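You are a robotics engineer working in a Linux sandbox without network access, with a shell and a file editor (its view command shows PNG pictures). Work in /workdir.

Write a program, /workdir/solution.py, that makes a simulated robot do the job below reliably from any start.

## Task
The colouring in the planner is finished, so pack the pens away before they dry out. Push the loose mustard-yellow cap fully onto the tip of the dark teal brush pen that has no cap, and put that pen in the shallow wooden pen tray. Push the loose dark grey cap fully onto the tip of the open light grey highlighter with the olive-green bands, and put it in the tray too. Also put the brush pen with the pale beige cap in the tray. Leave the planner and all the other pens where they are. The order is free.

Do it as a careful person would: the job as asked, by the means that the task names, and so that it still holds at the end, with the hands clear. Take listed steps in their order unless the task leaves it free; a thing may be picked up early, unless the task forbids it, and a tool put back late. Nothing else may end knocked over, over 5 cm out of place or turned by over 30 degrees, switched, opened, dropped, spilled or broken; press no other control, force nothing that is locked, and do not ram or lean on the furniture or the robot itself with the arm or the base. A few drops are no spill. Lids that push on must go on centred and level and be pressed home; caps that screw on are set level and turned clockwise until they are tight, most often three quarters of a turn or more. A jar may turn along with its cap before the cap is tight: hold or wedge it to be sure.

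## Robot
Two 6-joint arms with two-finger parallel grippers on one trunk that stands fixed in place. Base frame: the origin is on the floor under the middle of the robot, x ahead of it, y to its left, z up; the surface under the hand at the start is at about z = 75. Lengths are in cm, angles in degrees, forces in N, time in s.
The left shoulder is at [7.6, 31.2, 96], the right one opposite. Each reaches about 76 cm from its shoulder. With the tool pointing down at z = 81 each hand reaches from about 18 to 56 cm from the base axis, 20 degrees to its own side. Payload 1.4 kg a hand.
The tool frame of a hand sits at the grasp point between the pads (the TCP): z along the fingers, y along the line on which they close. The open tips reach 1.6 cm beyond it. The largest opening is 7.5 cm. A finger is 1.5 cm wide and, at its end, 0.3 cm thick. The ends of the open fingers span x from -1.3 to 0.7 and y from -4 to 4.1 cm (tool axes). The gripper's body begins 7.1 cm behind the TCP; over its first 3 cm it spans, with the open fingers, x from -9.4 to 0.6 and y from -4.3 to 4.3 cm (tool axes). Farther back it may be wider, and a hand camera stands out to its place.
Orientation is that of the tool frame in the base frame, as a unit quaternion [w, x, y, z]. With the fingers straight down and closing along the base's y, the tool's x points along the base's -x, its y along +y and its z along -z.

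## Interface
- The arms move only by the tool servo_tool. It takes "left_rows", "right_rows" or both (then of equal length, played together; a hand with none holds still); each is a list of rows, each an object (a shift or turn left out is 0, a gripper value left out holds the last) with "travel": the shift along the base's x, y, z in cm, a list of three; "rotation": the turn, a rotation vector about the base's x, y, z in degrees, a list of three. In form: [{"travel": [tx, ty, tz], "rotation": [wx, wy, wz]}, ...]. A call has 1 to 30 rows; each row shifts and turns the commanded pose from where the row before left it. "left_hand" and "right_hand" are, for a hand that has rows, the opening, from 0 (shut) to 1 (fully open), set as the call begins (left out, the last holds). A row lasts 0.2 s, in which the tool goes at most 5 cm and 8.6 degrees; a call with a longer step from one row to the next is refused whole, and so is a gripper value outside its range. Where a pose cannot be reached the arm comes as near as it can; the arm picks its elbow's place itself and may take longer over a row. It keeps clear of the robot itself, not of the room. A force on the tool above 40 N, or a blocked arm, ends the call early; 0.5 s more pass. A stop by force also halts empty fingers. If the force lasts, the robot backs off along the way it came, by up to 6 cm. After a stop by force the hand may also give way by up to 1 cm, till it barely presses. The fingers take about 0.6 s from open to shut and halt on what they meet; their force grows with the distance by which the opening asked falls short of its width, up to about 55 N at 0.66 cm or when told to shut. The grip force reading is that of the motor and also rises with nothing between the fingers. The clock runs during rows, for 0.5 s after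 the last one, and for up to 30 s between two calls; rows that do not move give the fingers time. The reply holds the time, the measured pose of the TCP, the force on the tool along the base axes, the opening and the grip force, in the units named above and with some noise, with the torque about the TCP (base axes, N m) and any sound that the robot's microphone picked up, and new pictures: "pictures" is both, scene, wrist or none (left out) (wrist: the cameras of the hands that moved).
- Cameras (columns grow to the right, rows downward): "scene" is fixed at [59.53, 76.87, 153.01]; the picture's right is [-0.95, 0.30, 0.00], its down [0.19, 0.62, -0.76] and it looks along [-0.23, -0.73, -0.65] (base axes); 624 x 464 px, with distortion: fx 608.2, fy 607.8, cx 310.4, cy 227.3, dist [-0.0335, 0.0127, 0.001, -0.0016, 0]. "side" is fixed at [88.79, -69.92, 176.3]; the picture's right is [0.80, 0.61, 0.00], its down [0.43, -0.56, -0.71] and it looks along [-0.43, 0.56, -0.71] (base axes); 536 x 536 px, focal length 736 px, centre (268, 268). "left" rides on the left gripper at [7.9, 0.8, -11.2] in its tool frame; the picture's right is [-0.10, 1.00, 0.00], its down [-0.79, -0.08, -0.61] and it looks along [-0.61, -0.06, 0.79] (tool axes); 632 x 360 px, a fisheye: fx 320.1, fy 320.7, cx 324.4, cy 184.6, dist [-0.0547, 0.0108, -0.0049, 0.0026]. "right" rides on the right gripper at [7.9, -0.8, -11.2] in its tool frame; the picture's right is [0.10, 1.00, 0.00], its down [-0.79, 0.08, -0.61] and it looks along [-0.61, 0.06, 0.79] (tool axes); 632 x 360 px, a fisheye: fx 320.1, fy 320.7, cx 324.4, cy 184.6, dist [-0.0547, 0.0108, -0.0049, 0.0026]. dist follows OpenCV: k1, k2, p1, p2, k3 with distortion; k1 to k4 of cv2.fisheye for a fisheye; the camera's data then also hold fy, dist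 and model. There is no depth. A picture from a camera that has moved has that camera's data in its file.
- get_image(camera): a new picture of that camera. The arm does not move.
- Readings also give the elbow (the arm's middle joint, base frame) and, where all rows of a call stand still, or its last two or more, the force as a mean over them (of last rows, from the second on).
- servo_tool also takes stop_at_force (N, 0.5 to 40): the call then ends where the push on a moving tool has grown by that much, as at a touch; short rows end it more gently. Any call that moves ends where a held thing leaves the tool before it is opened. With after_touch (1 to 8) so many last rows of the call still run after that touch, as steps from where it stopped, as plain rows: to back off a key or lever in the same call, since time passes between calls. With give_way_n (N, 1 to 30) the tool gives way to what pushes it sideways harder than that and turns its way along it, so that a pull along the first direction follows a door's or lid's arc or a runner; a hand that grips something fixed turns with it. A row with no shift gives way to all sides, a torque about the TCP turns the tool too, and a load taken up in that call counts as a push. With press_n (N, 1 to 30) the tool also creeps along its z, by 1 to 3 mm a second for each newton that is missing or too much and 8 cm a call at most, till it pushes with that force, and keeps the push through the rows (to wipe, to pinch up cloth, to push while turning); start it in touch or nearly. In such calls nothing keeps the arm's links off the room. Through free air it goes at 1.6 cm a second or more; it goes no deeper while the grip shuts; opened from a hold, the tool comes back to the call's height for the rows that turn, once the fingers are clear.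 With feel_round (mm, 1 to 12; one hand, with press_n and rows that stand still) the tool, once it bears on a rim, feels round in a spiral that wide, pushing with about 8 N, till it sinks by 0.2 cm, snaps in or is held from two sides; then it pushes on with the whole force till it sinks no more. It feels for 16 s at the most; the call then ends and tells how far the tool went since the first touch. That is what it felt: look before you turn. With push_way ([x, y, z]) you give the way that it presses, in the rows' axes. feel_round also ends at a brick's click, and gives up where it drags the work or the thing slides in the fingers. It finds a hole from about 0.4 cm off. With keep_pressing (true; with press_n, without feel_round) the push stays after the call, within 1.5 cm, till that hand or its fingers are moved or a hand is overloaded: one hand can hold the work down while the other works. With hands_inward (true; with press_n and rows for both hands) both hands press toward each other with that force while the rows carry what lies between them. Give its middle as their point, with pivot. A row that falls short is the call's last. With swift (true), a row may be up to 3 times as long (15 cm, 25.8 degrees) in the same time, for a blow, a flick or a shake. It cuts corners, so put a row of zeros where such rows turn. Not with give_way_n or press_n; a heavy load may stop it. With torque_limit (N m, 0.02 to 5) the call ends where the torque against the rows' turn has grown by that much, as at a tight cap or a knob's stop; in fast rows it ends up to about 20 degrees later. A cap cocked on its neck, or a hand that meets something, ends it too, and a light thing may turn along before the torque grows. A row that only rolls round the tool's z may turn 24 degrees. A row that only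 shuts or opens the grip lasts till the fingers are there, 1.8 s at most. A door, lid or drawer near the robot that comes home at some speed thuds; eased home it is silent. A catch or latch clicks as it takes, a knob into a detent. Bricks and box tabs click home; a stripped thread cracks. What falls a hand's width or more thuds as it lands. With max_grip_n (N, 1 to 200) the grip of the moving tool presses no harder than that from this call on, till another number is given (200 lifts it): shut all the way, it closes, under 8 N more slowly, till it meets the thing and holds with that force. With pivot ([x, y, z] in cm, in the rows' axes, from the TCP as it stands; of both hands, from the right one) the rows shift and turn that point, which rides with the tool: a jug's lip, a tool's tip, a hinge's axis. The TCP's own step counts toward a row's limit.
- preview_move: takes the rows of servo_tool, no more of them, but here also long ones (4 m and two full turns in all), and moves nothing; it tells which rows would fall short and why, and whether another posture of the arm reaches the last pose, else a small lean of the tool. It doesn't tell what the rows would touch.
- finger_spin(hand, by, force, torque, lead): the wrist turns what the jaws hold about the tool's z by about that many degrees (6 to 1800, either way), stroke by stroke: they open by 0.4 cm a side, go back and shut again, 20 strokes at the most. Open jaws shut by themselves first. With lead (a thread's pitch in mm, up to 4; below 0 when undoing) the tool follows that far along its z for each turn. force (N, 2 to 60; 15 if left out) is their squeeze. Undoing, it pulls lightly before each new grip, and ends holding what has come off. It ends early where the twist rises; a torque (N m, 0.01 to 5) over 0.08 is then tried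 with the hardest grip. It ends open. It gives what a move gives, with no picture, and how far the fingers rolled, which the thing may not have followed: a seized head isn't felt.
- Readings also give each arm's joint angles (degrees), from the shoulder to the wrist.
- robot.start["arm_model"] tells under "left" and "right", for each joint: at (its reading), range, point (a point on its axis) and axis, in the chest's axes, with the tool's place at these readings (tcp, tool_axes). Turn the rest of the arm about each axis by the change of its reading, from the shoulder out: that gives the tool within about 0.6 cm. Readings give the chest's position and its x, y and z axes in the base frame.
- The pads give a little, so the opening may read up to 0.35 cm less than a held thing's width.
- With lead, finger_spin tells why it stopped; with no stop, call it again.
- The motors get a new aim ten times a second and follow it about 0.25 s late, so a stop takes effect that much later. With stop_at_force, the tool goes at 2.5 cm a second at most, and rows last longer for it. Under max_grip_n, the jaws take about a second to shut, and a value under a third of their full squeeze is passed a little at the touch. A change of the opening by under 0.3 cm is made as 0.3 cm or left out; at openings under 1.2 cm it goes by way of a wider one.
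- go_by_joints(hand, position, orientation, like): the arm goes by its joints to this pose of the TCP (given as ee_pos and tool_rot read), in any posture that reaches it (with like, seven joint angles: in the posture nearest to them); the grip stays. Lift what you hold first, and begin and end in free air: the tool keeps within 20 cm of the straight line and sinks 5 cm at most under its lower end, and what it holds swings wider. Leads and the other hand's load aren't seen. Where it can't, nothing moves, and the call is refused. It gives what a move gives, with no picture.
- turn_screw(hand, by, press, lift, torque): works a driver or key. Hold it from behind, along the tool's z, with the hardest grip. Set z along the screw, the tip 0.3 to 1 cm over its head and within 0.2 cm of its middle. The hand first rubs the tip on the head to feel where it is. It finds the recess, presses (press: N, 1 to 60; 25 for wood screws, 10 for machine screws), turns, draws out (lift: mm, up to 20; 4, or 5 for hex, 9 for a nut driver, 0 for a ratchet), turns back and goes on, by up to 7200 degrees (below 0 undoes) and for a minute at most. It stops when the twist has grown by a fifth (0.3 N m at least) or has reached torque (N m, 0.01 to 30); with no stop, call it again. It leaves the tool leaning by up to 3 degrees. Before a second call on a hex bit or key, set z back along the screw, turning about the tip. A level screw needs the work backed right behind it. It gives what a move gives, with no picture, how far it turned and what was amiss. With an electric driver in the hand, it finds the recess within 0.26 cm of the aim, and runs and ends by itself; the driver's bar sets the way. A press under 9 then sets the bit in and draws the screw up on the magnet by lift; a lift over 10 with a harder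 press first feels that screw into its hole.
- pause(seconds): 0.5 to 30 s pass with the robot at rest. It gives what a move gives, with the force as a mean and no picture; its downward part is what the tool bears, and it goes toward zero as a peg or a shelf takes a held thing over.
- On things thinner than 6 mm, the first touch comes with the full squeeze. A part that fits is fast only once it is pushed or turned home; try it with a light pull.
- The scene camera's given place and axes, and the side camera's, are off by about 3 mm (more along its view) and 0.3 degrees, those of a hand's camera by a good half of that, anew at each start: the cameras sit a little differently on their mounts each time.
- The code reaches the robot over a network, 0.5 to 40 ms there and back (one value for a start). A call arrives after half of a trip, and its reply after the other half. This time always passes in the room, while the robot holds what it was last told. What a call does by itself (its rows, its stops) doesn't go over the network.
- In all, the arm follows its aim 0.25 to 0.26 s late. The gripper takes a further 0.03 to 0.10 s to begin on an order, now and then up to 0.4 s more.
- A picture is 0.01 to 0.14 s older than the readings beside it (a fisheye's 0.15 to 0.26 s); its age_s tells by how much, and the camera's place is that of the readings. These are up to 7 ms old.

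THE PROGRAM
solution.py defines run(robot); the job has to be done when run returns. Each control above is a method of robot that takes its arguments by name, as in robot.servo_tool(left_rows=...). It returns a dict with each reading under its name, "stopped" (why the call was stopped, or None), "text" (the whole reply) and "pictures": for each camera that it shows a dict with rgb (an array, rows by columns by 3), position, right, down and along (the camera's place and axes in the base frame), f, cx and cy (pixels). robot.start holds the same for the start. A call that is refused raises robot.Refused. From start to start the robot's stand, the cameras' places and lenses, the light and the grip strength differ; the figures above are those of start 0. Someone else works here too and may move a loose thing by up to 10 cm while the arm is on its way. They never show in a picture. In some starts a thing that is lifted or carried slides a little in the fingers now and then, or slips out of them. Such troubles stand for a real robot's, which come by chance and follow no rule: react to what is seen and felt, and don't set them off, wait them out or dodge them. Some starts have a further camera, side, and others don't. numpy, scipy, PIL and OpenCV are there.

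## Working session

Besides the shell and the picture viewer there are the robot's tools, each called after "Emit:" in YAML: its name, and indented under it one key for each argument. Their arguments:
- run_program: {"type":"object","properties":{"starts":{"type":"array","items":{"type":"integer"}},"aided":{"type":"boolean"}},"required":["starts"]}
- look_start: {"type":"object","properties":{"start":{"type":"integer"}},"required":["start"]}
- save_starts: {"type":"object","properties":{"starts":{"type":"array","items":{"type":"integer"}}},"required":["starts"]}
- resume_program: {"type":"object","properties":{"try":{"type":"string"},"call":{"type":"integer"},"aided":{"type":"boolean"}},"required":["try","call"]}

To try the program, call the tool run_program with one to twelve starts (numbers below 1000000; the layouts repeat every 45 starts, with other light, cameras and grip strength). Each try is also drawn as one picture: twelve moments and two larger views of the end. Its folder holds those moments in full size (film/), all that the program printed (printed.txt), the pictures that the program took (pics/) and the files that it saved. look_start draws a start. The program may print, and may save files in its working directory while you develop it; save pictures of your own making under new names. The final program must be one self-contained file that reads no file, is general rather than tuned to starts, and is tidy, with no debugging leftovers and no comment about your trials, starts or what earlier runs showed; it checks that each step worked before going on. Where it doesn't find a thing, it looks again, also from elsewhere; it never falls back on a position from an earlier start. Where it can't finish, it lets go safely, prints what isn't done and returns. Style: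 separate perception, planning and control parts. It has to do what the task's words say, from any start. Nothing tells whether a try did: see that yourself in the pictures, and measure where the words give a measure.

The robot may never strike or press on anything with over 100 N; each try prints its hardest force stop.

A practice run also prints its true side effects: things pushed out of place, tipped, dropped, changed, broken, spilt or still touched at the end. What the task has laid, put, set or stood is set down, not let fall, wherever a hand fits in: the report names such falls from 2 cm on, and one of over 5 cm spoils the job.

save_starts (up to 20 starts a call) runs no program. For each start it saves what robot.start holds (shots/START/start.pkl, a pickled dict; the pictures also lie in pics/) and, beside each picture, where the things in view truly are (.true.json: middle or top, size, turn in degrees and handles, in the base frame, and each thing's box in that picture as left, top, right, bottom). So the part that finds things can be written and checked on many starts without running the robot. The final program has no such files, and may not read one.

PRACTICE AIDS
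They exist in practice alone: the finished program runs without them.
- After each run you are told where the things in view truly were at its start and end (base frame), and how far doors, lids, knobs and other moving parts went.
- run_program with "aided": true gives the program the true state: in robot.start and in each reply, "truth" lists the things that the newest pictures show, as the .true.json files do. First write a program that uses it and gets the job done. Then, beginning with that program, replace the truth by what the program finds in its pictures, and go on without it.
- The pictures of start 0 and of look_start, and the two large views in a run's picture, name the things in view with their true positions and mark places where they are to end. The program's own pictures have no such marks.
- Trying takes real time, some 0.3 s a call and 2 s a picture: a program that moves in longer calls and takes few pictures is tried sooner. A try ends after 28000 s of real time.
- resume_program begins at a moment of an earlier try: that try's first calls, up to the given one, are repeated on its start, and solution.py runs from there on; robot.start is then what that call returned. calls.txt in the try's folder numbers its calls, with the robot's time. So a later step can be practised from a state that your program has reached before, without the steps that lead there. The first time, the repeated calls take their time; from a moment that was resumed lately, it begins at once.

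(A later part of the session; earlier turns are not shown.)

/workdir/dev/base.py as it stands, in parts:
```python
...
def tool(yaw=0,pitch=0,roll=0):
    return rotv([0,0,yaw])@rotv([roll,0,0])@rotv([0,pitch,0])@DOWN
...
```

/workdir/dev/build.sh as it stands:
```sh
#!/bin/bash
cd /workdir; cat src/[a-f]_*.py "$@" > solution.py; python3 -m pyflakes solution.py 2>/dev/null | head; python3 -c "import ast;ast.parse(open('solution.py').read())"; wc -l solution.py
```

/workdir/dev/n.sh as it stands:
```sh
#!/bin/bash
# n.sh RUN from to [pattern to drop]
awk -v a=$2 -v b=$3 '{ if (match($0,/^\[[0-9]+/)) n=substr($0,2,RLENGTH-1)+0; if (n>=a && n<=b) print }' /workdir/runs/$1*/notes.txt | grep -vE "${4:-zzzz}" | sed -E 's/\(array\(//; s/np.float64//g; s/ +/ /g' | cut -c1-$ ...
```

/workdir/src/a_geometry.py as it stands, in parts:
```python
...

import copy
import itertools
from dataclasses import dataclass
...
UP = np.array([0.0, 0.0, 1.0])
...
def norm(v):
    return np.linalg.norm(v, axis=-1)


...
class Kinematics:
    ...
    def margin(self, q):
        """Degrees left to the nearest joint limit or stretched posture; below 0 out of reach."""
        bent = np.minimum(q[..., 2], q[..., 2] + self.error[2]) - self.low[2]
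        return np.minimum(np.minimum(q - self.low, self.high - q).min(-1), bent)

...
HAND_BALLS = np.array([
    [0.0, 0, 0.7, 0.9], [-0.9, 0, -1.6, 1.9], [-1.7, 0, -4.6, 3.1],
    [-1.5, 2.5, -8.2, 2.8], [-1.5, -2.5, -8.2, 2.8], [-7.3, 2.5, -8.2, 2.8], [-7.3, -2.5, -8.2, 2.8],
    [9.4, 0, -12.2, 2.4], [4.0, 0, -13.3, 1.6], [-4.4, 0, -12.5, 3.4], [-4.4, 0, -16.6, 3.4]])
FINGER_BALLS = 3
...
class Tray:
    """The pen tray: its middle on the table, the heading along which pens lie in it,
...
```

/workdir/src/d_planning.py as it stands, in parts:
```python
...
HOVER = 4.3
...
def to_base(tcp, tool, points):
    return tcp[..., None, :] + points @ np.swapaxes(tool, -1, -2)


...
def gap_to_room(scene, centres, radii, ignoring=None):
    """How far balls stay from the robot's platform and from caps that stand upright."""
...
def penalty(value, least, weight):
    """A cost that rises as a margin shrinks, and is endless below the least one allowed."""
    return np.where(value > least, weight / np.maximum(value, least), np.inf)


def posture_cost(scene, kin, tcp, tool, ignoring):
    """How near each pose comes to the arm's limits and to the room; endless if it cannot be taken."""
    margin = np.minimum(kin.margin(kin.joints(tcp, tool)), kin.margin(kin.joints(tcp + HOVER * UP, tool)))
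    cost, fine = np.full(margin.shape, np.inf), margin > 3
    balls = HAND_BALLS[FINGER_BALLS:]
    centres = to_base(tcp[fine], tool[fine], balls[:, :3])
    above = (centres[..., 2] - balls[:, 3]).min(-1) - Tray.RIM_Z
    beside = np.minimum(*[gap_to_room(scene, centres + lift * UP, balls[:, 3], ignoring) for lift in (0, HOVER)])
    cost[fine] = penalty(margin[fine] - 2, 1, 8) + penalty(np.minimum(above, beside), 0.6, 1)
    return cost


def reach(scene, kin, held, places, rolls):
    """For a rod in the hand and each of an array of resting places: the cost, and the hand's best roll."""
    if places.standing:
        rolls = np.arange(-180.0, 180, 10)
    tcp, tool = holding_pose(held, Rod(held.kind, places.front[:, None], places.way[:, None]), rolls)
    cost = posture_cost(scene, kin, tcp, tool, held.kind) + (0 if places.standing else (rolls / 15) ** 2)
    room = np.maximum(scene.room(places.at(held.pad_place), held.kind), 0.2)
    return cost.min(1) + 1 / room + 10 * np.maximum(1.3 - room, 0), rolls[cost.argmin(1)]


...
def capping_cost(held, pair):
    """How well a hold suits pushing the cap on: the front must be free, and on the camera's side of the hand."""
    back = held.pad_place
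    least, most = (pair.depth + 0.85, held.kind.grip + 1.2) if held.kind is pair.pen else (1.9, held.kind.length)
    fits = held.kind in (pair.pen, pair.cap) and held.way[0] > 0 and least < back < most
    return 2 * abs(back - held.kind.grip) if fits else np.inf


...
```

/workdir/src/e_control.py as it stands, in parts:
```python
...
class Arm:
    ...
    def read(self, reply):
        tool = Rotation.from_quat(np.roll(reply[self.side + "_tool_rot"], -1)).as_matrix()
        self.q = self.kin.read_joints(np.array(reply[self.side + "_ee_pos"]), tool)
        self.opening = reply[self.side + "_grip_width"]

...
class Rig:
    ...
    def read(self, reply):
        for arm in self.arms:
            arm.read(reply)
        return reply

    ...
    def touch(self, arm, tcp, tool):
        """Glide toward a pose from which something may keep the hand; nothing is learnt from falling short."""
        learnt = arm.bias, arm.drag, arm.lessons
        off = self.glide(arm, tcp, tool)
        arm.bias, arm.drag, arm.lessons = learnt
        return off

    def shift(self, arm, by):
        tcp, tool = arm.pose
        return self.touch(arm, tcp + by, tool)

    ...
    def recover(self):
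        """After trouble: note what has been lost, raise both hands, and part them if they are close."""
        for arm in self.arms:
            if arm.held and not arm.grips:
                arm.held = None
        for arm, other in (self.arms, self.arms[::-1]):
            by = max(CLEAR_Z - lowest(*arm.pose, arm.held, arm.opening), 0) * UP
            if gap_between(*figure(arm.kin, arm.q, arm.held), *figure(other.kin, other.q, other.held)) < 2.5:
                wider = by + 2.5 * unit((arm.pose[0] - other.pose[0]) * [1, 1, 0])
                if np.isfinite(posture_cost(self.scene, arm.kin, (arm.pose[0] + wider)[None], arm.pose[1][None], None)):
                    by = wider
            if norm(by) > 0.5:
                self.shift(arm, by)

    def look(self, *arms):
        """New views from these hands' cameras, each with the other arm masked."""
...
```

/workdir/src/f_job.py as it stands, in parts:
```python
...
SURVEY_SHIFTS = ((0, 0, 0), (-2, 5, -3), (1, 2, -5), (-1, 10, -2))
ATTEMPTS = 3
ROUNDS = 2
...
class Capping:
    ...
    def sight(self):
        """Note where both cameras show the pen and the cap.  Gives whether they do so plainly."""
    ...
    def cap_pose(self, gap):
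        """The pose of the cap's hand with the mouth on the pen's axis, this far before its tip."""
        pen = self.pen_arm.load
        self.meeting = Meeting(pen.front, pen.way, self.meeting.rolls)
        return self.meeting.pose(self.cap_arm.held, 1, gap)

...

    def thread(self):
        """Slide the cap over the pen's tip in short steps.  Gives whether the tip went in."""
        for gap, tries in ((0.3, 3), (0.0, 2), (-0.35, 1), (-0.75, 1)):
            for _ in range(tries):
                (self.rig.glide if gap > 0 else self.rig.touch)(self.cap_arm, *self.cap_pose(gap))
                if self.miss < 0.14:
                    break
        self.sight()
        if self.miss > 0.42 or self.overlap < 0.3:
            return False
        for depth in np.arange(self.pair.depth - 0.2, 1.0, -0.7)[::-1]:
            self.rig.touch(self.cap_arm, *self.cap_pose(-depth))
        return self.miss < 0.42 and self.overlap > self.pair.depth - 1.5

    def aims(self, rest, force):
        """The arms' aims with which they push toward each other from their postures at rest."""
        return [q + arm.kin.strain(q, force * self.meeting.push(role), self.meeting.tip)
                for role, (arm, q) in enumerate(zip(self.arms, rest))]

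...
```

```bash
cd /workdir; for r in 0 1 3 8 9 10; do echo == $r; grep -E "MEET|THREADED|SEATED|TROUBLE|MSG|tucked|survey|press .*snap" runs/018_start$r/notes.txt | grep -v "out of reach" | awk '!(/press/ && p) {print} {p=/press/}' | sed -E 's/ +/ /g' | cut -c1-150; done
```

```text
== 0
[30 t75] survey Tray(middle=array([37.9, 0.2]), heading=np.float64(-0.03290818902923065), edge=np.float64(-2.2000000000000353)) 
[72 t169] MEET left [40. -9. 82.] 165.0 0.26 [60. 20.]
[90 t207] THREADED True gap -2.08 miss 0.17 skew 0.6
[101 t222] SEATED False
[117 t248] THREADED True gap -2.18 miss 0.09 skew 0.1
[123 t256] MSG None snap ['heard: snap']
[123 t256] press 16.0 gap -3.24 miss 0.45 skew 2.0 ['snap'] strain 11.1 6.3 lag 6.6 4.2
[127 t262] SEATED True
[205 t430] MEET left [31. -9. 82.] 150.0 0.0 [60. 0.]
[225 t475] THREADED True gap -3.52 miss 0.09 skew 0.2
[231 t483] MSG None snap ['heard: snap']
[231 t483] press 16.0 gap -4.94 miss 0.32 skew 3.0 ['snap'] strain 13.4 14.7 lag 5.9 6.8
[235 t489] SEATED True
[248 t518] tucked capped brush pen mid [37.45 -4.14 76. ] hd 180.0 rise -0.0
[274 t569] tucked beige-capped pen mid [38.34 -9.65 76. ] hd -0.0 rise 0.0
[308 t650] survey Tray(middle=array([37.88, 0.21]), heading=np.float64(0.12075816103721926), edge=np.float64(-2.2000000000000353)) 
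== 1
[30 t72] survey Tray(middle=array([32.76, -4.8 ]), heading=np.float64(-0.5557582366975338), edge=np.float64(-2.300000000000035)) 
[71 t165] MEET left [34. 18. 82.] -75.0 0.26 [-30. -60.]
[94 t213] THREADED False gap -0.70 miss 0.27 skew 1.9
[111 t241] THREADED False gap -0.74 miss 0.17 skew 2.2
[125 t263] THREADED True gap -2.16 miss 0.05 skew 0.1
[130 t269] MSG None snap ['heard: snap']
[130 t269] press 14.0 gap -3.06 miss 0.43 skew 1.8 ['snap'] strain 12.6 6.5 lag 5.0 5.3
[134 t275] SEATED True
[217 t448] MEET left [31. 12. 82.] 30.0 0.0 [ 0. -60.]
[238 t490] THREADED True gap -3.29 miss 0.05 skew 1.8
[242 t495] MSG None snap ['heard: snap']
[242 t495] press 12.0 gap -4.19 miss 0.28 skew 0.3 ['snap'] strain 11.0 11.2 lag 4.4 5.8
[246 t501] SEATED True
[259 t534] tucked capped brush pen mid [32.27 -9.22 76. ] hd 179.4 rise -0.0
[286 t585] tucked beige-capped pen mid [ 32.21 -14.68 76. ] hd -0.6 rise 0.0
[320 t664] survey Tray(middle=array([32.64, -4.89]), heading=np.float64(-0.8592781176780605), edge=np.float64(-2.300000000000035)) 
== 3
[30 t73] survey Tray(middle=array([33.11, -0. ]), heading=np.float64(0.6849902521167753), edge=np.float64(-2.300000000000035)) 
[72 t170] MEET left [34. 24. 82.] -75.0 0.26 [-20. -60.]
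[88 t204] THREADED True gap -2.23 miss 0.05 skew 0.2
[94 t212] MSG None snap ['heard: snap']
[94 t212] press 16.0 gap -3.13 miss 0.42 skew 1.9 ['snap'] strain 15.1 6.5 lag 5.8 6.2
[98 t218] SEATED True
[176 t385] MEET left [ 28. -15. 82.] 150.0 0.0 [60. 0.]
[196 t428] THREADED True gap -3.61 miss 0.08 skew 0.2
[202 t436] MSG None snap ['heard: snap']
[202 t436] press 16.0 gap -4.79 miss 0.22 skew 3.2 ['snap'] strain 12.0 14.6 lag 6.5 6.6
[206 t442] SEATED True
[220 t474] tucked capped brush pen mid [32.72 -4.42 76. ] hd -179.3 rise -0.0
[244 t521] tucked beige-capped pen mid [33.68 -9.88 76. ] hd 0.7 rise 0.0
[278 t602] survey Tray(middle=array([33.1, -0.1]), heading=np.float64(0.4645770887719121), edge=np.float64(-2.300000000000035)) 
== 8
[30 t73] survey Tray(middle=array([37.92, -0.2 ]), heading=np.float64(-0.15996159107079277), edge=np.float64(-2.300000000000035)) 
[140 t309] MEET left [31. 24. 82.] -75.0 0.26 [-30. -50.]
[155 t341] THREADED True gap -2.22 miss 0.05 skew 0.2
[162 t350] MSG None snap ['heard: snap']
[162 t350] press 18.0 gap -3.31 miss 0.43 skew 1.4 ['snap'] strain 17.2 6.5 lag 6.1 6.6
[166 t356] SEATED True
[236 t508] MSG stopped in row 21 (right hand): the held thing left the tool; the commanded pose is now the measured one None ['stopped in row 21 (righ
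[236 t508] TROUBLE a move was cut short: stopped in row 21 (right hand): the held thing left the tool; the commanded pose is now the measured one
[266 t580] survey Tray(middle=array([37.89, -0.2 ]), heading=np.float64(-0.14277875477134794), edge=np.float64(-2.300000000000035)) 
[289 t632] MEET left [28. 15. 82.] 15.0 -0.26 [-10. -50.]
[314 t685] THREADED True gap -3.41 miss 0.02 skew 0.2
[319 t692] MSG None snap ['heard: snap']
[319 t692] press 14.0 gap -4.74 miss 0.36 skew 3.0 ['snap'] strain 11.0 9.5 lag 5.2 6.6
[323 t698] SEATED True
[337 t731] tucked capped brush pen mid [37.43 -4.61 76. ] hd 179.9 rise -0.0
[363 t782] tucked beige-capped pen mid [ 38.32 -10.08 76. ] hd -0.1 rise 0.0
[397 t861] survey Tray(middle=array([37.88, -0.19]), heading=np.float64(0.15108018874012297), edge=np.float64(-2.300000000000035)) 
== 9
[30 t72] survey Tray(middle=array([33.07, -4.89]), heading=np.float64(0.095675019861438), edge=np.float64(-2.2000000000000353)) 
[71 t166] MEET left [31. 21. 82.] -75.0 0.26 [-20. -60.]
[92 t212] THREADED False gap -0.74 miss 0.18 skew 2.7
[106 t234] THREADED True gap -2.18 miss 0.05 skew 0.1
[112 t242] MSG None snap ['heard: snap']
[112 t242] press 16.0 gap -3.19 miss 0.49 skew 1.5 ['snap'] strain 14.9 6.1 lag 5.5 5.5
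[116 t248] SEATED True
[200 t426] MEET left [28. -9. 82.] 150.0 0.0 [60. 10.]
[222 t473] THREADED True gap -3.52 miss 0.15 skew 0.4
[227 t480] MSG None snap ['heard: snap']
[227 t480] press 14.0 gap -4.51 miss 0.41 skew 1.9 ['snap'] strain 11.6 12.8 lag 5.5 5.6
[231 t486] SEATED True
[245 t517] tucked capped brush pen mid [32.63 -9.24 76. ] hd -179.9 rise -0.0
[270 t566] tucked beige-capped pen mid [ 32.63 -14.75 76. ] hd 0.1 rise 0.0
[304 t645] survey Tray(middle=array([33.02, -4.99]), heading=np.float64(-0.6033998260948217), edge=np.float64(-2.2000000000000353)) 
== 10
[30 t73] survey Tray(middle=array([28.04, 0.01]), heading=np.float64(0.07933720996773641), edge=np.float64(-2.300000000000035)) 
[73 t168] MEET left [31. 24. 82.] -75.0 0.26 [-20. -60.]
[93 t212] THREADED True gap -2.24 miss 0.03 skew 0.2
[99 t219] MSG None snap ['heard: snap']
[99 t219] press 16.0 gap -3.00 miss 0.38 skew 1.7 ['snap'] strain 14.1 6.9 lag 5.2 6.0
[103 t225] SEATED True
[184 t395] MEET right [25. 18. 82.] -150.0 0.0 [-60. 0.]
```

```bash
cd /workdir; W=230 dev/n.sh 018_start0 72 128 'glide|load' | grep -v "   to" | head -90
```

```text
[72 t169] width 0.96
[72 t169] MEET left [40. -9. 82.] 165.0 0.26 [60. 20.]
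[76 t184] face open highlighter mid [ 45.91 -10.61 80.99] hd 165.2 rise 14.4 sup 1.00 [1.8 1.6] moved [0. 0. 0.01] [ 0.98 0.01 -0.21] T [ 45.9, -10.8, 81. ]), -78.0, 75)
[76 t184] face grey cap mid [35.92 -7.86 83.27] hd -15.8 rise -15.5 sup 1.00 [1.2 0. ] moved [-0. -0. 0.] [0.64 0. 0.77] T [36. , -8.3, 83.3]), 86.0, 74)
[76 t184] SIGHT False gap 2.60 miss 0.40 skew 1.5
[78 t188] to 1.40 from gap 2.73 miss 0.23 skew 1.1
[80 t191] face open highlighter mid [ 45.82 -10.58 80.26] hd 165.2 rise 15.0 sup 0.94 [1.8 1.6] moved [ 0.01 -0. 0.04] [ 0.98 0.01 -0.21] T [ 45.9, -10.7, 80.2]), -77.0, 75)
[80 t191] face grey cap mid [37.15 -8.16 82.49] hd -14.5 rise -14.9 sup 1.00 [1.4 1.2] moved [ 0.01 0. -0.01] [ 0.64 -0. 0.77] T [37.1, -8.4, 82.5]), 88.0, 75)
[80 t191] SIGHT True gap 1.27 miss 0.22 skew 0.3
[80 t191] to 0.65 from gap 1.27 miss 0.22 skew 0.3
[82 t194] face open highlighter mid [ 45.87 -10.53 80.27] hd 165.2 rise 15.1 sup 1.00 [1.8 1.8] moved [-0.01 0. -0.06] [ 0.98 0.01 -0.21] T [ 45.9, -10.7, 80.2]), -77.0, 75)
[82 t194] face grey cap mid [37.79 -8.63 82.6 ] hd -13.4 rise -19.7 sup 1.00 [1.4 1.4] moved [ 0.05 0.01 -0.05] [0.57 0. 0.82] T [37.8, -8.9, 82.5]), 87.0, 75)
[82 t194] SIGHT True gap 0.62 miss 0.19 skew 4.8
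[82 t194] to 0.30 from gap 0.62 miss 0.19 skew 4.8
[83 t196] to 0.00 from gap 0.34 miss 0.03 skew 0.1
[84 t197] to 0.00 from gap -0.01 miss 0.19 skew 0.2
[85 t199] to -0.35 from gap 0.03 miss 0.03 skew 0.1
[86 t201] to -0.75 from gap -0.37 miss 0.06 skew 0.1
[88 t203] face open highlighter mid [ 45.87 -10.57 80.25] hd 165.0 rise 14.8 sup 1.00 [1.4 1.4] moved [0.01 0.01 0.04] [ 0.98 0.02 -0.21] T [ 45.9, -10.6, 80.2]), -77.0, 75)
[88 t203] face grey cap mid [38.99 -8.79 82.18] hd -14.9 rise -15.1 sup 1.00 [1.4 1.4] moved [-0.01 -0.03 0.01] [0.57 0. 0.82] T [38.9, -9. , 82.1]), 82.0, 80)
[88 t203] SIGHT True gap -0.63 miss 0.06 skew 0.3
[88 t203] to -1.50 from gap -0.63 miss 0.06 skew 0.3
[89 t205] to -2.20 from gap -1.48 miss 0.04 skew 0.4
[90 t207] THREADED True gap -2.08 miss 0.17 skew 0.6
[91 t208] press 3.0 gap -2.53 miss 0.20 skew 0.7 [] strain 2.5 1.1 lag 1.2 0.7
[92 t210] press 7.0 gap -2.74 miss 0.19 skew 0.6 [] strain 5.1 2.2 lag 3.0 1.5
[93 t211] press 10.0 gap -2.94 miss 0.28 skew 1.1 [] strain 7.3 3.0 lag 4.2 2.1
[94 t212] press 12.0 gap -3.03 miss 0.32 skew 1.4 [] strain 8.1 3.6 lag 5.0 2.6
[95 t213] press 14.0 gap -3.13 miss 0.36 skew 1.5 [] strain 9.8 4.4 lag 5.8 3.0
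[96 t215] press 16.0 gap -3.24 miss 0.42 skew 1.5 [] strain 10.9 5.1 lag 6.6 3.4
[97 t216] press 18.0 gap -3.32 miss 0.47 skew 1.7 [] strain 12.2 5.9 lag 7.3 3.8
[98 t217] press 20.0 gap -3.44 miss 0.53 skew 1.8 [] strain 13.9 6.4 lag 8.0 4.3
[99 t218] press 21.5 gap -3.48 miss 0.61 skew 2.3 [] strain 14.7 7.0 lag 8.6 4.6
[100 t220] press 10.8 gap -2.97 miss 0.31 skew 1.5 [] strain 7.3 3.5 lag 4.4 2.5
[101 t222] press 0.0 gap -2.22 miss 0.05 skew 0.4 [] strain 0.7 0.3 lag 0.3 0.1
[101 t222] SEATED False
[102 t224] to 1.40 from gap 1.47 miss 0.11 skew 0.6
[104 t227] face open highlighter mid [ 46.09 -10.38 80.25] hd 165.3 rise 15.1 sup 1.00 [1.8 1.6] moved [-0.02 0. -0.08] [ 0.98 0.01 -0.21] T [ 46.1, -10.5, 80.2]), -77.0, 75)
[104 t227] face grey cap mid [37.18 -8.08 82.74] hd -15.6 rise -15.2 sup 1.00 [1.4 1. ] moved [ 0.08 -0. -0.06] [0.57 0.01 0.82] T [37.2, -8.4, 82.6]), 82.0, 80)
[104 t227] SIGHT True gap 1.53 miss 0.07 skew 0.9
[104 t227] to 0.65 from gap 1.53 miss 0.07 skew 0.9
[108 t233] face open highlighter mid [ 46.04 -10.46 80.26] hd 165.1 rise 15.0 sup 0.94 [1.8 1.6] moved [ 0.02 -0. 0.07] [ 0.98 0.01 -0.21] T [ 46.1, -10.6, 80.2]), -77.0, 75)
[108 t233] face grey cap mid [37.94 -8.12 82.19] hd -16.6 rise -9.7 sup 1.00 [1.2 1.4] moved [-0.13 0. 0.09] [0.65 0.02 0.76] T [38. , -8.5, 82.2]), 83.0, 80)
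[108 t233] SIGHT True gap 0.65 miss 0.20 skew 5.5
[108 t233] to 0.30 from gap 0.65 miss 0.20 skew 5.5
[109 t235] to 0.30 from gap 0.20 miss 0.16 skew 0.2
[110 t237] to 0.30 from gap 0.26 miss 0.17 skew 0.1
[111 t239] to 0.00 from gap 0.39 miss 0.14 skew 0.3
[112 t240] to -0.35 from gap 0.11 miss 0.10 skew 0.1
[113 t242] to -0.75 from gap -0.34 miss 0.09 skew 0.1
[115 t245] face open highlighter mid [ 46.08 -10.51 80.28] hd 164.9 rise 14.5 sup 1.00 [1.2 1.2] moved [0.01 0.02 0.06] [ 0.98 0.02 -0.21] T [ 46.2, -10.6, 80.3]), -78.0, 75)
[115 t245] face grey cap mid [39.31 -8.73 82.12] hd -14.5 rise -14.7 sup 1.00 [1.2 1.2] moved [-0.02 0. 0.01] [0.65 0.01 0.76] T [39.4, -9. , 82.1]), 89.0, 75)
[115 t245] SIGHT True gap -0.76 miss 0.03 skew 0.6
[115 t245] to -1.50 from gap -0.76 miss 0.03 skew 0.6
[116 t247] to -2.20 from gap -1.48 miss 0.03 skew 0.0
[117 t248] THREADED True gap -2.18 miss 0.09 skew 0.1
[118 t250] press 3.0 gap -2.43 miss 0.22 skew 0.4 [] strain 2.2 0.9 lag 1.3 0.9
[119 t251] press 7.0 gap -2.67 miss 0.30 skew 0.8 [] strain 4.8 2.7 lag 3.0 1.9
[120 t252] press 10.0 gap -2.85 miss 0.35 skew 1.4 [] strain 7.7 3.9 lag 4.3 2.6
[121 t254] press 12.0 gap -2.97 miss 0.39 skew 1.3 [] strain 8.9 4.8 lag 5.1 3.1
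[122 t255] press 14.0 gap -3.07 miss 0.41 skew 1.7 [] strain 10.1 5.6 lag 5.9 3.7
[123 t256] MSG None snap ['heard: snap']
[123 t256] press 16.0 gap -3.24 miss 0.45 skew 2.0 ['snap'] strain 11.1 6.3 lag 6.6 4.2
[124 t258] press 8.0 gap -2.84 miss 0.31 skew 1.1 ['snap'] strain 5.4 3.2 lag 3.4 2.1
[125 t259] press 0.0 gap -2.41 miss 0.12 skew 0.2 ['snap'] strain 0.3 0.4 lag 0.1 0.1
[126 t261] press -2.5 gap -2.12 miss 0.11 skew 0.3 ['snap'] strain 1.7 1.0 lag 1.0 0.6
[127 t262] press 0.0 gap -2.40 miss 0.14 skew 0.3 ['snap'] strain 0.4 0.4 lag 0.1 0.1
[127 t262] SEATED True
```

```bash
cd /workdir; W=230 dev/n.sh 018_start1 71 126 'glide|load' | head -90; W=200 dev/n.sh 018_start8 30 140 'glide|load|spot'
```

```text
[71 t165] width 0.99
[71 t165] MEET left [34. 18. 82.] -75.0 0.26 [-30. -60.]
[75 t183] face open highlighter mid [32.4 23.71 80.47] hd -75.8 rise 15.1 sup 1.00 [1.8 1.6] moved [ 0. -0.01 0.18] [1. 0. 0.] T [32.4, 23.4, 80.7]), 6.0, 75)
[75 t183] face grey cap mid [35.38 13.99 83.64] hd 104.5 rise -15.1 sup 1.00 [1.4 0. ] moved [-0. -0. 0.] [ 0.64 -0. 0.77] T [35.5, 13.9, 83.8]), 3.0, 75)
[75 t183] SIGHT False gap 2.62 miss 0.65 skew 0.4
[76 t185] to 1.40 from gap 2.68 miss 0.57 skew 0.0
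[78 t187] face open highlighter mid [32.39 23.89 80.45] hd -75.6 rise 15.1 sup 1.00 [1.8 1.6] moved [-0. 0. -0.05] [1. 0.01 0. ] T [32.4, 23.5, 80.6]), 6.0, 75)
[78 t187] face grey cap mid [34.73 14.96 82.99] hd 104.5 rise -14.6 sup 1.00 [1.4 1. ] moved [-0.05 0. 0.04] [ 0.64 -0. 0.77] T [34.7, 14.8, 83.2]), 3.0, 76)
[78 t187] SIGHT True gap 1.57 miss 0.06 skew 0.5
[78 t187] to 0.65 from gap 1.57 miss 0.06 skew 0.5
[82 t194] face open highlighter mid [32.41 23.87 80.48] hd -75.6 rise 15.1 sup 1.00 [1.8 1.6] moved [-0. 0. -0.02] [1. 0.01 0. ] T [32.4, 23.5, 80.6]), 6.0, 75)
[82 t194] face grey cap mid [34.38 15.77 82.51] hd 104.5 rise -15.2 sup 1.00 [1.6 1.8] moved [ 0.02 -0. -0.02] [0.64 0. 0.77] T [34.3, 15.6, 82.7]), 2.0, 75)
[82 t194] SIGHT True gap 0.58 miss 0.25 skew 0.1
[82 t194] to 0.55 from gap 0.58 miss 0.25 skew 0.1
[84 t196] face open highlighter mid [32.4 23.84 80.48] hd -75.5 rise 15.1 sup 1.00 [1.8 1.6] moved [ 0. -0. 0.01] [1. 0. 0.] T [32.4, 23.5, 80.6]), 6.0, 75)
[84 t196] face grey cap mid [34.57 15.83 82.71] hd 104.0 rise -15.3 sup 1.00 [1.6 1.8] moved [-0.04 0. 0.04] [0.64 0. 0.77] T [34.5, 15.7, 82.9]), 2.0, 75)
[84 t196] SIGHT True gap 0.59 miss 0.10 skew 0.5
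[84 t196] to 0.30 from gap 0.59 miss 0.10 skew 0.5
[85 t198] to 0.30 from gap 0.22 miss 0.34 skew 0.2
[86 t200] to 0.30 from gap 0.22 miss 0.18 skew 0.1
[87 t202] to 0.00 from gap 0.27 miss 0.15 skew 0.1
[88 t203] to 0.00 from gap 0.09 miss 0.18 skew 0.1
[89 t205] to -0.35 from gap 0.08 miss 0.10 skew 0.1
[90 t207] to -0.75 from gap -0.28 miss 0.09 skew 0.0
[92 t209] face open highlighter mid [32.38 23.96 80.39] hd -75.7 rise 14.7 sup 1.00 [1.6 1.6] moved [ 0. -0.03 0.02] [1. 0.01 0. ] T [32.4, 23.7, 80.5]), 6.0, 75)
[92 t209] face grey cap mid [34.36 17.01 82.43] hd 104.5 rise -15.3 sup 1.00 [1.4 1.6] moved [-0.02 -0.01 0.02] [0.64 0. 0.77] T [34.3, 16.8, 82.6]), 3.0, 75)
[92 t209] SIGHT True gap -0.50 miss 0.24 skew 0.6
[92 t209] to -1.50 from gap -0.50 miss 0.24 skew 0.6
[93 t211] to -2.20 from gap -0.62 miss 0.29 skew 1.1
[94 t213] THREADED False gap -0.70 miss 0.27 skew 1.9
[96 t217] to 1.40 from gap 1.40 miss 1.34 skew 1.4
[99 t222] face open highlighter mid [32.72 24.22 80.21] hd -75.7 rise 14.4 sup 1.00 [1.8 1.6] moved [ 0. 0. -0.06] [1. 0. 0.] T [32.7, 24. , 80.3]), 7.0, 76)
[99 t222] face grey cap mid [34.87 15.48 82.33] hd 104.1 rise -14.6 sup 1.00 [1.6 1.4] moved [ 0.09 -0. -0.08] [0.64 0. 0.77] T [34.9, 15.3, 82.5]), 3.0, 75)
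[99 t222] SIGHT True gap 1.24 miss 0.21 skew 0.3
[99 t222] to 0.65 from gap 1.24 miss 0.21 skew 0.3
[102 t226] face open highlighter mid [32.73 24.19 80.23] hd -75.6 rise 14.3 sup 1.00 [1.8 1.8] moved [ 0. -0. -0.01] [1. 0. 0.] T [32.7, 24. , 80.3]), 7.0, 76)
[102 t226] face grey cap mid [34.7 16.04 82.37] hd 104.6 rise -14.4 sup 1.00 [1.6 1.8] moved [ 0.03 -0. -0.03] [0.64 0.01 0.77] T [34.7, 16. , 82.5]), 3.0, 76)
[102 t226] SIGHT True gap 0.65 miss 0.12 skew 0.3
[102 t226] to 0.30 from gap 0.65 miss 0.12 skew 0.3
[103 t228] to 0.30 from gap 0.25 miss 0.27 skew 0.4
[104 t229] to 0.00 from gap 0.31 miss 0.04 skew 0.0
[105 t231] to 0.00 from gap 0.24 miss 0.15 skew 0.1
[106 t233] to -0.35 from gap 0.06 miss 0.33 skew 0.3
[107 t235] to -0.75 from gap -0.13 miss 0.10 skew 0.2
[109 t237] face open highlighter mid [32.72 24.22 80.2 ] hd -75.8 rise 14.1 sup 1.00 [1.4 1.4] moved [ 0. -0. 0.] [1. 0. 0.] T [32.7, 24. , 80.3]), 7.0, 76)
[109 t237] face grey cap mid [34.67 17.3 82.12] hd 104.3 rise -14.5 sup 1.00 [1.6 1.8] moved [-0.07 -0.01 0.06] [0.64 0. 0.76] T [34.7, 17.1, 82.3]), 3.0, 75)
[109 t237] SIGHT True gap -0.55 miss 0.22 skew 0.4
[109 t237] to -1.50 from gap -0.55 miss 0.22 skew 0.4
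[110 t239] to -2.20 from gap -0.61 miss 0.17 skew 1.3
[111 t241] THREADED False gap -0.74 miss 0.17 skew 2.2
[113 t245] to 1.40 from gap 1.64 miss 0.84 skew 1.5
[115 t248] face open highlighter mid [32.75 24.23 80.22] hd -75.4 rise 14.3 sup 1.00 [1.8 1.6] moved [ 0. 0. -0.] [1. 0. 0.] T [32.7, 24. , 80.3]), 7.0, 76)
[115 t248] face grey cap mid [35.04 15.5 82.59] hd 104.8 rise -14.2 sup 1.00 [1.6 1.2] moved [ 0.06 -0. -0.05] [0.64 0. 0.76] T [35. , 15.4, 82.7]), 4.0, 76)
[115 t248] SIGHT True gap 1.32 miss 0.08 skew 0.2
[115 t248] to 0.65 from gap 1.32 miss 0.08 skew 0.2
[118 t252] face open highlighter mid [32.73 24.2 80.18] hd -75.5 rise 14.3 sup 1.00 [1.8 1.8] moved [-0. -0. 0.04] [1. 0. 0.] T [32.7, 24. , 80.3]), 7.0, 76)
[118 t252] face grey cap mid [34.97 16.08 82.4 ] hd 104.7 rise -14.2 sup 1.00 [1.6 1.8] moved [-0.07 0. 0.05] [0.64 0. 0.76] T [35. , 16. , 82.6]), 4.0, 76)
[118 t252] SIGHT True gap 0.71 miss 0.14 skew 0.2
[118 t252] to 0.30 from gap 0.71 miss 0.14 skew 0.2
[119 t254] to 0.00 from gap 0.30 miss 0.13 skew 0.2
[120 t256] to -0.35 from gap 0.01 miss 0.11 skew 0.2
[121 t257] to -0.75 from gap -0.44 miss 0.23 skew 0.4
[123 t260] face open highlighter mid [32.73 24.18 80.19] hd -75.7 rise 14.3 sup 1.00 [1.2 1.2] moved [-0. 0. -0.] [1. 0. 0.] T [32.7, 24. , 80.3]), 7.0, 76)
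[123 t260] face grey cap mid [34.53 17.44 81.97] hd 104.2 rise -13.8 sup 1.00 [1.6 1.8] moved [ 0.05 0. -0.04] [0.64 0.01 0.76] T [34.5, 17.4, 82.1]), 3.0, 76)
[123 t260] SIGHT True gap -0.80 miss 0.08 skew 0.5
[123 t260] to -1.50 from gap -0.80 miss 0.08 skew 0.5
[124 t261] to -2.20 from gap -1.56 miss 0.06 skew 0.2
[125 t263] THREADED True gap -2.16 miss 0.05 skew 0.1
[126 t264] press 3.0 gap -2.43 miss 0.18 skew 0.5 [] strain 2.6 1.4 lag 1.0 1.2
[73 t168] width 0.97
[73 t168] MEET left [31. 24. 82.] -75.0 0.26 [-20. -60.]
[76 t184] face open highlighter mid [29.56 29.87 80.51] hd -75.4 rise 14.4 sup 1.00 [1.8 1.8] moved [-0.01 -0. 0.06] [0.98 0. 0.21] T [29.8, 29.9, 80.4]), 4.0, 75)
[76 t184] face grey cap mid [32.2 19.77 83.6 ] hd 104.7 rise -15.1 sup 1.00 [1.4 0. ] moved [ 0. 0. -0.] [0.64 0. 0.77] T [32.3, 19.9, 83.5]), -168.0, 75)
[76 t184] SIGHT False gap 2.88 miss 0.38 skew 0.7
[77 t186] to 1.40 from gap 3.00 miss 0.55 skew 0.4
[79 t189] face open highlighter mid [29.32 29.9 80.33] hd -75.3 rise 14.7 sup 1.00 [1.8 1.8] moved [ 0.01 0. -0.02] [0.98 0.01 0.21] T [29.5, 29.9, 80.1]), 4.0, 75)
[79 t189] face grey cap mid [31.41 21.12 82.69] hd 105.1 rise -15.0 sup 1.00 [1.4 1.4] moved [ 0.07 -0.01 -0.06] [ 0.64 -0. 0.77] T [31.7, 21.1, 82.5]), -168.0, 75)
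[79 t189] SIGHT True gap 1.33 miss 0.22 skew 0.5
[79 t189] to 0.65 from gap 1.33 miss 0.22 skew 0.5
[83 t195] face open highlighter mid [29.35 29.91 80.34] hd -75.4 rise 14.8 sup 1.00 [1.8 1.8] moved [ 0. 0. -0.] [0.98 0.01 0.21] T [29.5, 29.9, 80.2]), 4.0, 75)
[83 t195] face grey cap mid [31.45 21.76 82.59] hd 104.5 rise -14.6 sup 1.00 [1.2 1.4] moved [-0.01 0. 0.01] [0.64 0. 0.77] T [31.7, 21.9, 82.4]), -168.0, 75)
[83 t195] SIGHT True gap 0.71 miss 0.04 skew 0.2
[83 t195] to 0.30 from gap 0.71 miss 0.04 skew 0.2
[84 t197] to 0.30 from gap 0.34 miss 0.39 skew 0.1
[85 t198] to 0.30 from gap 0.29 miss 0.28 skew 0.1
[86 t200] to 0.00 from gap 0.31 miss 0.15 skew 0.2
[87 t202] to 0.00 from gap 0.02 miss 0.29 skew 0.2
[88 t204] to -0.35 from gap 0.06 miss 0.13 skew 0.3
[89 t205] to -0.75 from gap -0.44 miss 0.22 skew 0.1
[91 t208] face open highlighter mid [29.45 30.08 80.27] hd -75.6 rise 14.3 sup 1.00 [1.4 1.4] moved [ 0.01 -0.01 -0.05] [0.98 0.01 0.21] T [29.6, 30.1, 80. ]), 4.0, 75)
[30 t73] calibrated 1090
[30 t73] survey Tray(middle=array([37.92, -0.2 ]), heading=(-0.15996159107079277), edge=(-2.300000000000035)) 
 open highlighter mid [ 38.76 -23.2 75.55] hd 180.0 rise -0.0 
 beige-capped pen mid [63.1 15.54 75.5 ] hd -23.8 rise -0.0 
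 open brush pen mid [54.1 20.8 75.5] hd 0.0 rise -0.0 
 mustard cap mid [42.54 27.79 75.61] hd 0.4 rise -0.0 
 grey cap mid [ 44.91 -31.23 76.81] hd 0.0 rise -90.0
[30 t73] TAKE grey cap right back 2.9 way [0.64 0. 0.77]
[39 t103] width 1.01
[39 t103] TAKE open highlighter left back 4.1 way [ 0.84 0. -0.54]
[52 t132] width 0.94
[52 t132] PUT right grey cap mid [ 34. -38. 76.8] hd 0.0 rise -90.0
[66 t165] TAKE grey cap right back 2.9 way [0.64 0. 0.77]
[75 t179] width 1.01
[76 t184] PUT right grey cap mid [ 36. -36. 76.8] hd 0.0 rise -90.0
[87 t208] TAKE grey cap right back 2.9 way [0.64 0. 0.77]
[97 t224] width 1.01
[98 t228] PUT left open highlighter mid [30. 38. 75.55] hd 120.0 rise 0.0
[110 t252] TAKE open highlighter left back 4.3 way [0.98 0. 0.21]
[120 t270] width 0.99
[120 t270] PUT left open highlighter mid [36. 38. 75.55] hd -120.0 rise 0.0
[131 t294] TAKE open highlighter left back 4.3 way [ 0.98 0. -0.21]
[140 t309] width 0.97
[140 t309] MEET left [31. 24. 82.] -75.0 0.26 [-30. -50.]
```

```bash
cd /workdir; cp -r src old/src_018; python3 - <<'E'
p='src/d_planning.py'; s=open(p).read()
old=s[s.index("    balls = HAND_BALLS[FINGER_BALLS:]\n"):s.index("def reach(")]
new='''    centres, radii = to_base(tcp[fine], tool[fine], HAND_BALLS[:, :3]), HAND_BALLS[:, 3]
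    above = (centres[..., 2] - radii)[..., FINGER_BALLS:].min(-1) - Tray.RIM_Z
    beside = np.minimum(*[gap_to_room(scene, centres + lift * UP, radii, ignoring) for lift in (0, HOVER)])
    cost[fine] = penalty(margin[fine] - 2, 1, 8) + penalty(np.minimum(above, beside - 0.7), 0.6, 1)
    return cost


'''
s=s.replace(old,new)
s=s.replace("held.way[0] > 0 and least < back < most","held.way[0] > 0 and held.way[2] > -0.45 and least < back < most")
open(p,'w').write(s)
p='src/e_control.py'; s=open(p).read()
s=s.replace("""            if norm(by) > 0.5:
                self.shift(arm, by)
""","""            if norm(by) > 0.5:
                with contextlib.suppress(Trouble):
                    self.shift(arm, by)
""")
open(p,'w').write(s)
p='src/a_geometry.py'; s=open(p).read()
s=s.replace("import copy\n","import contextlib\nimport copy\n")
open(p,'w').write(s)
p='src/f_job.py'; s=open(p).read()
old=s[s.index("    def thread(self):"):s.index("    def aims(self")]
new='''    def slide_to(self, depth):
        """Slide the cap this far over the pen; where its rim catches, draw it back a little and try again."""
        for _ in range(4):
            self.rig.touch(self.cap_arm, *self.cap_pose(-depth))
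            if self.overlap > depth - 0.5:
                return True
            self.rig.touch(self.cap_arm, *self.cap_pose(0.45 - self.overlap))
        return False

    def thread(self):
        """Slide the cap over the pen's tip in short steps.  Gives whether the tip went in."""
        for gap, tries in ((0.3, 3), (0.0, 2), (-0.35, 1), (-0.75, 1)):
            for _ in range(tries):
                (self.rig.glide if gap > 0 else self.rig.touch)(self.cap_arm, *self.cap_pose(gap))
                if self.miss < 0.14:
                    break
        self.sight()
        if self.miss > 0.42 or self.overlap < 0.3:
            return False
        depths = np.arange(self.pair.depth - 0.2, 1.0, -0.7)[::-1]
        return all(map(self.slide_to, depths)) and self.miss < 0.42

'''
s=s.replace(old,new)
open(p,'w').write(s)
E
grep -h "THREADED" runs/01[458]_*/notes.txt | awk '{print $4,$6}' | sort | uniq -c | awk '{printf "%s %s; ",$2,$3}'
```

```text
False -0.70; False -0.74; True -2.08; True -2.16; True -2.18; True -2.22; True -2.23; True -2.24; True -3.29; True -3.41; True -3.52; True -3.61; 
```

```bash
cd /workdir; sed -i 's/            if self.overlap > depth - 0.5:/            if self.overlap > min(depth - 0.5, self.pair.depth - 1.2):/' src/f_job.py; sed -i 's/^ATTEMPTS = 3/ATTEMPTS = 4/' src/f_job.py; dev/build.sh dev/tail.py;  (python3 dev/dry.py 0 1 > out/d0.txt 2>&1 &); python3 dev/dry.py 2 3 > out/d1.txt 2>&1; sleep 10; cat out/d0.txt out/d1.txt | grep -E "meet|calls|Trou|==|done|All" | cut -c1-120
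```

```text
2008 solution.py
== layout 0 seed 0
68 meet left [28. 18. 82.] -75.0 0.26 [-30. -60.] [np.float64(15.0), np.float64(7.0)]
164 meet left [31. -9. 82.] 150.0 0.0 [60.  0.] [np.float64(14.0), np.float64(15.0)]
All three pens lie capped in the tray.
calls 260 {'plat': (1.55, 237), 'arms': (2.92, 193), 'margin': (3.32, 1), 'low': (-0.66, 151)} cpu 18
== layout 1 seed 0
68 meet left [34. 18. 82.] -75.0 0.26 [-20. -60.] [np.float64(15.0), np.float64(7.0)]
165 meet left [31. -9. 82.] 150.0 0.0 [60. 10.] [np.float64(14.0), np.float64(15.0)]
All three pens lie capped in the tray.
calls 261 {'plat': (0.61, 227), 'arms': (4.92, 183), 'margin': (8.01, 2), 'low': (-0.56, 46)} cpu 19
== layout 2 seed 0
69 meet left [31. 24. 82.] -75.0 0.26 [-20. -60.] [np.float64(14.0), np.float64(7.0)]
164 meet right [31. -9. 82.] -30.0 0.0 [10. 60.] [np.float64(15.0), np.float64(14.0)]
All three pens lie capped in the tray.
calls 299 {'plat': (1.55, 291), 'arms': (4.97, 191), 'margin': (2.58, 2), 'low': (-0.69, 161)} cpu 22
== layout 3 seed 0
68 meet left [34. 24. 82.] -75.0 0.26 [-20. -60.] [np.float64(15.0), np.float64(7.0)]
164 meet left [31. -9. 82.] 150.0 0.0 [60. 10.] [np.float64(14.0), np.float64(15.0)]
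All three pens lie capped in the tray.
calls 261 {'plat': (1.55, 238), 'arms': (4.96, 194), 'margin': (9.68, 1), 'low': (-0.67, 151)} cpu 20
```

```bash
cd /workdir; sed -n '1,22p' out/d1.txt | cut -c1-120
```

```text
== layout 2 seed 0
30 take open highlighter right back 8.7 [1. 0. 0.] at [ 28.79 -22.87  75.61]
39 put right [ 30.   -20.    75.55] -140.0
49 take grey cap right back 2.9 [0.64 0.   0.77] at [ 34.86 -30.89  76.81]
58 take open highlighter left back 4.3 [0.98 0.   0.21] at [ 30.   -20.    75.55]
69 meet left [31. 24. 82.] -75.0 0.26 [-20. -60.] [np.float64(14.0), np.float64(7.0)]
95 put left [28.01 -6.9  76.05] 179.0
106 take mustard cap left back 2.4 [-1. -0. -0.] at [32.96 28.18 75.57]
115 put left [36.   32.   75.61] -80.0
125 take open brush pen left back 4.9 [-1. -0. -0.] at [44.37 21.09 75.54]
134 put left [30.  20.  75.5] -20.0
144 take mustard cap left back 4.0 [1. 0. 0.] at [36.   32.   75.61]
154 take open brush pen right back 4.9 [1. 0. 0.] at [30.  20.  75.5]
164 meet right [31. -9. 82.] -30.0 0.0 [10. 60.] [np.float64(15.0), np.float64(14.0)]
192 put right [ 38.  -20.   75.5] -160.0
204 take capped brush pen right back 13.2 [1. 0. 0.] at [ 38.  -20.   75.5]
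213 put right [27.98 -9.66 76.  ] 179.0
226 take beige-capped pen left back 13.3 [-0.98 -0.    0.21] at [53.39 15.76 75.58]
236 put left [48.  20.  75.5] -100.0
246 take beige-capped pen left back 13.2 [1. 0. 0.] at [48.   20.01 75.5 ]
256 put left [28.04 -4.15 76.  ] 179.0
All three pens lie capped in the tray.
```

```bash
cd /workdir; python3 - <<'E'
p='src/d_planning.py'; s=open(p).read()
s=s.replace("""    centres, radii = to_base(tcp[fine], tool[fine], HAND_BALLS[:, :3]), HAND_BALLS[:, 3]
""","""    centres, radii = to_base(tcp[fine], tool[fine], HAND_BALLS[:, :3]), HAND_BALLS[:, 3].copy()
    radii[:FINGER_BALLS] += 0.7
""")
s=s.replace("np.minimum(above, beside - 0.7)","np.minimum(above, beside)")
open(p,'w').write(s)
E
dev/build.sh dev/tail.py; python3 dev/dry.py 2 | cut -c1-120
```

```text
2009 solution.py
== layout 2 seed 0
30 take open highlighter right back 8.7 [1. 0. 0.] at [ 28.79 -22.87  75.61]
39 put right [ 28.   -22.    75.55] -140.0
49 take grey cap right back 2.9 [0.64 0.   0.77] at [ 34.86 -30.89  76.81]
58 take open highlighter left back 4.3 [0.98 0.   0.21] at [ 28.   -22.    75.55]
69 meet left [31. 24. 82.] -75.0 0.26 [-20. -60.] [np.float64(14.0), np.float64(7.0)]
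95 put left [28.01 -6.9  76.05] 179.0
106 take mustard cap left back 2.4 [-1. -0. -0.] at [32.96 28.18 75.57]
115 put left [36.   32.   75.61] -80.0
125 take open brush pen left back 4.9 [-1. -0. -0.] at [44.37 21.09 75.54]
134 put left [28.  20.  75.5] -20.0
144 take mustard cap left back 4.0 [1. 0. 0.] at [36.   32.   75.61]
154 take open brush pen right back 4.9 [1. 0. 0.] at [28.  20.  75.5]
165 meet right [31. -9. 82.] -30.0 0.0 [10. 60.] [np.float64(15.0), np.float64(14.0)]
193 put right [28.04 -4.15 76.  ] 179.0
207 take beige-capped pen left back 13.2 [-1. -0. -0.] at [53.39 15.76 75.58]
217 put left [27.98 -9.66 76.  ] -1.0
All three pens lie capped in the tray.
calls 260 {'plat': (0.47, 226), 'arms': (4.97, 192), 'margin': (2.58, 2), 'low': (-0.69, 162)} cpu 21
```

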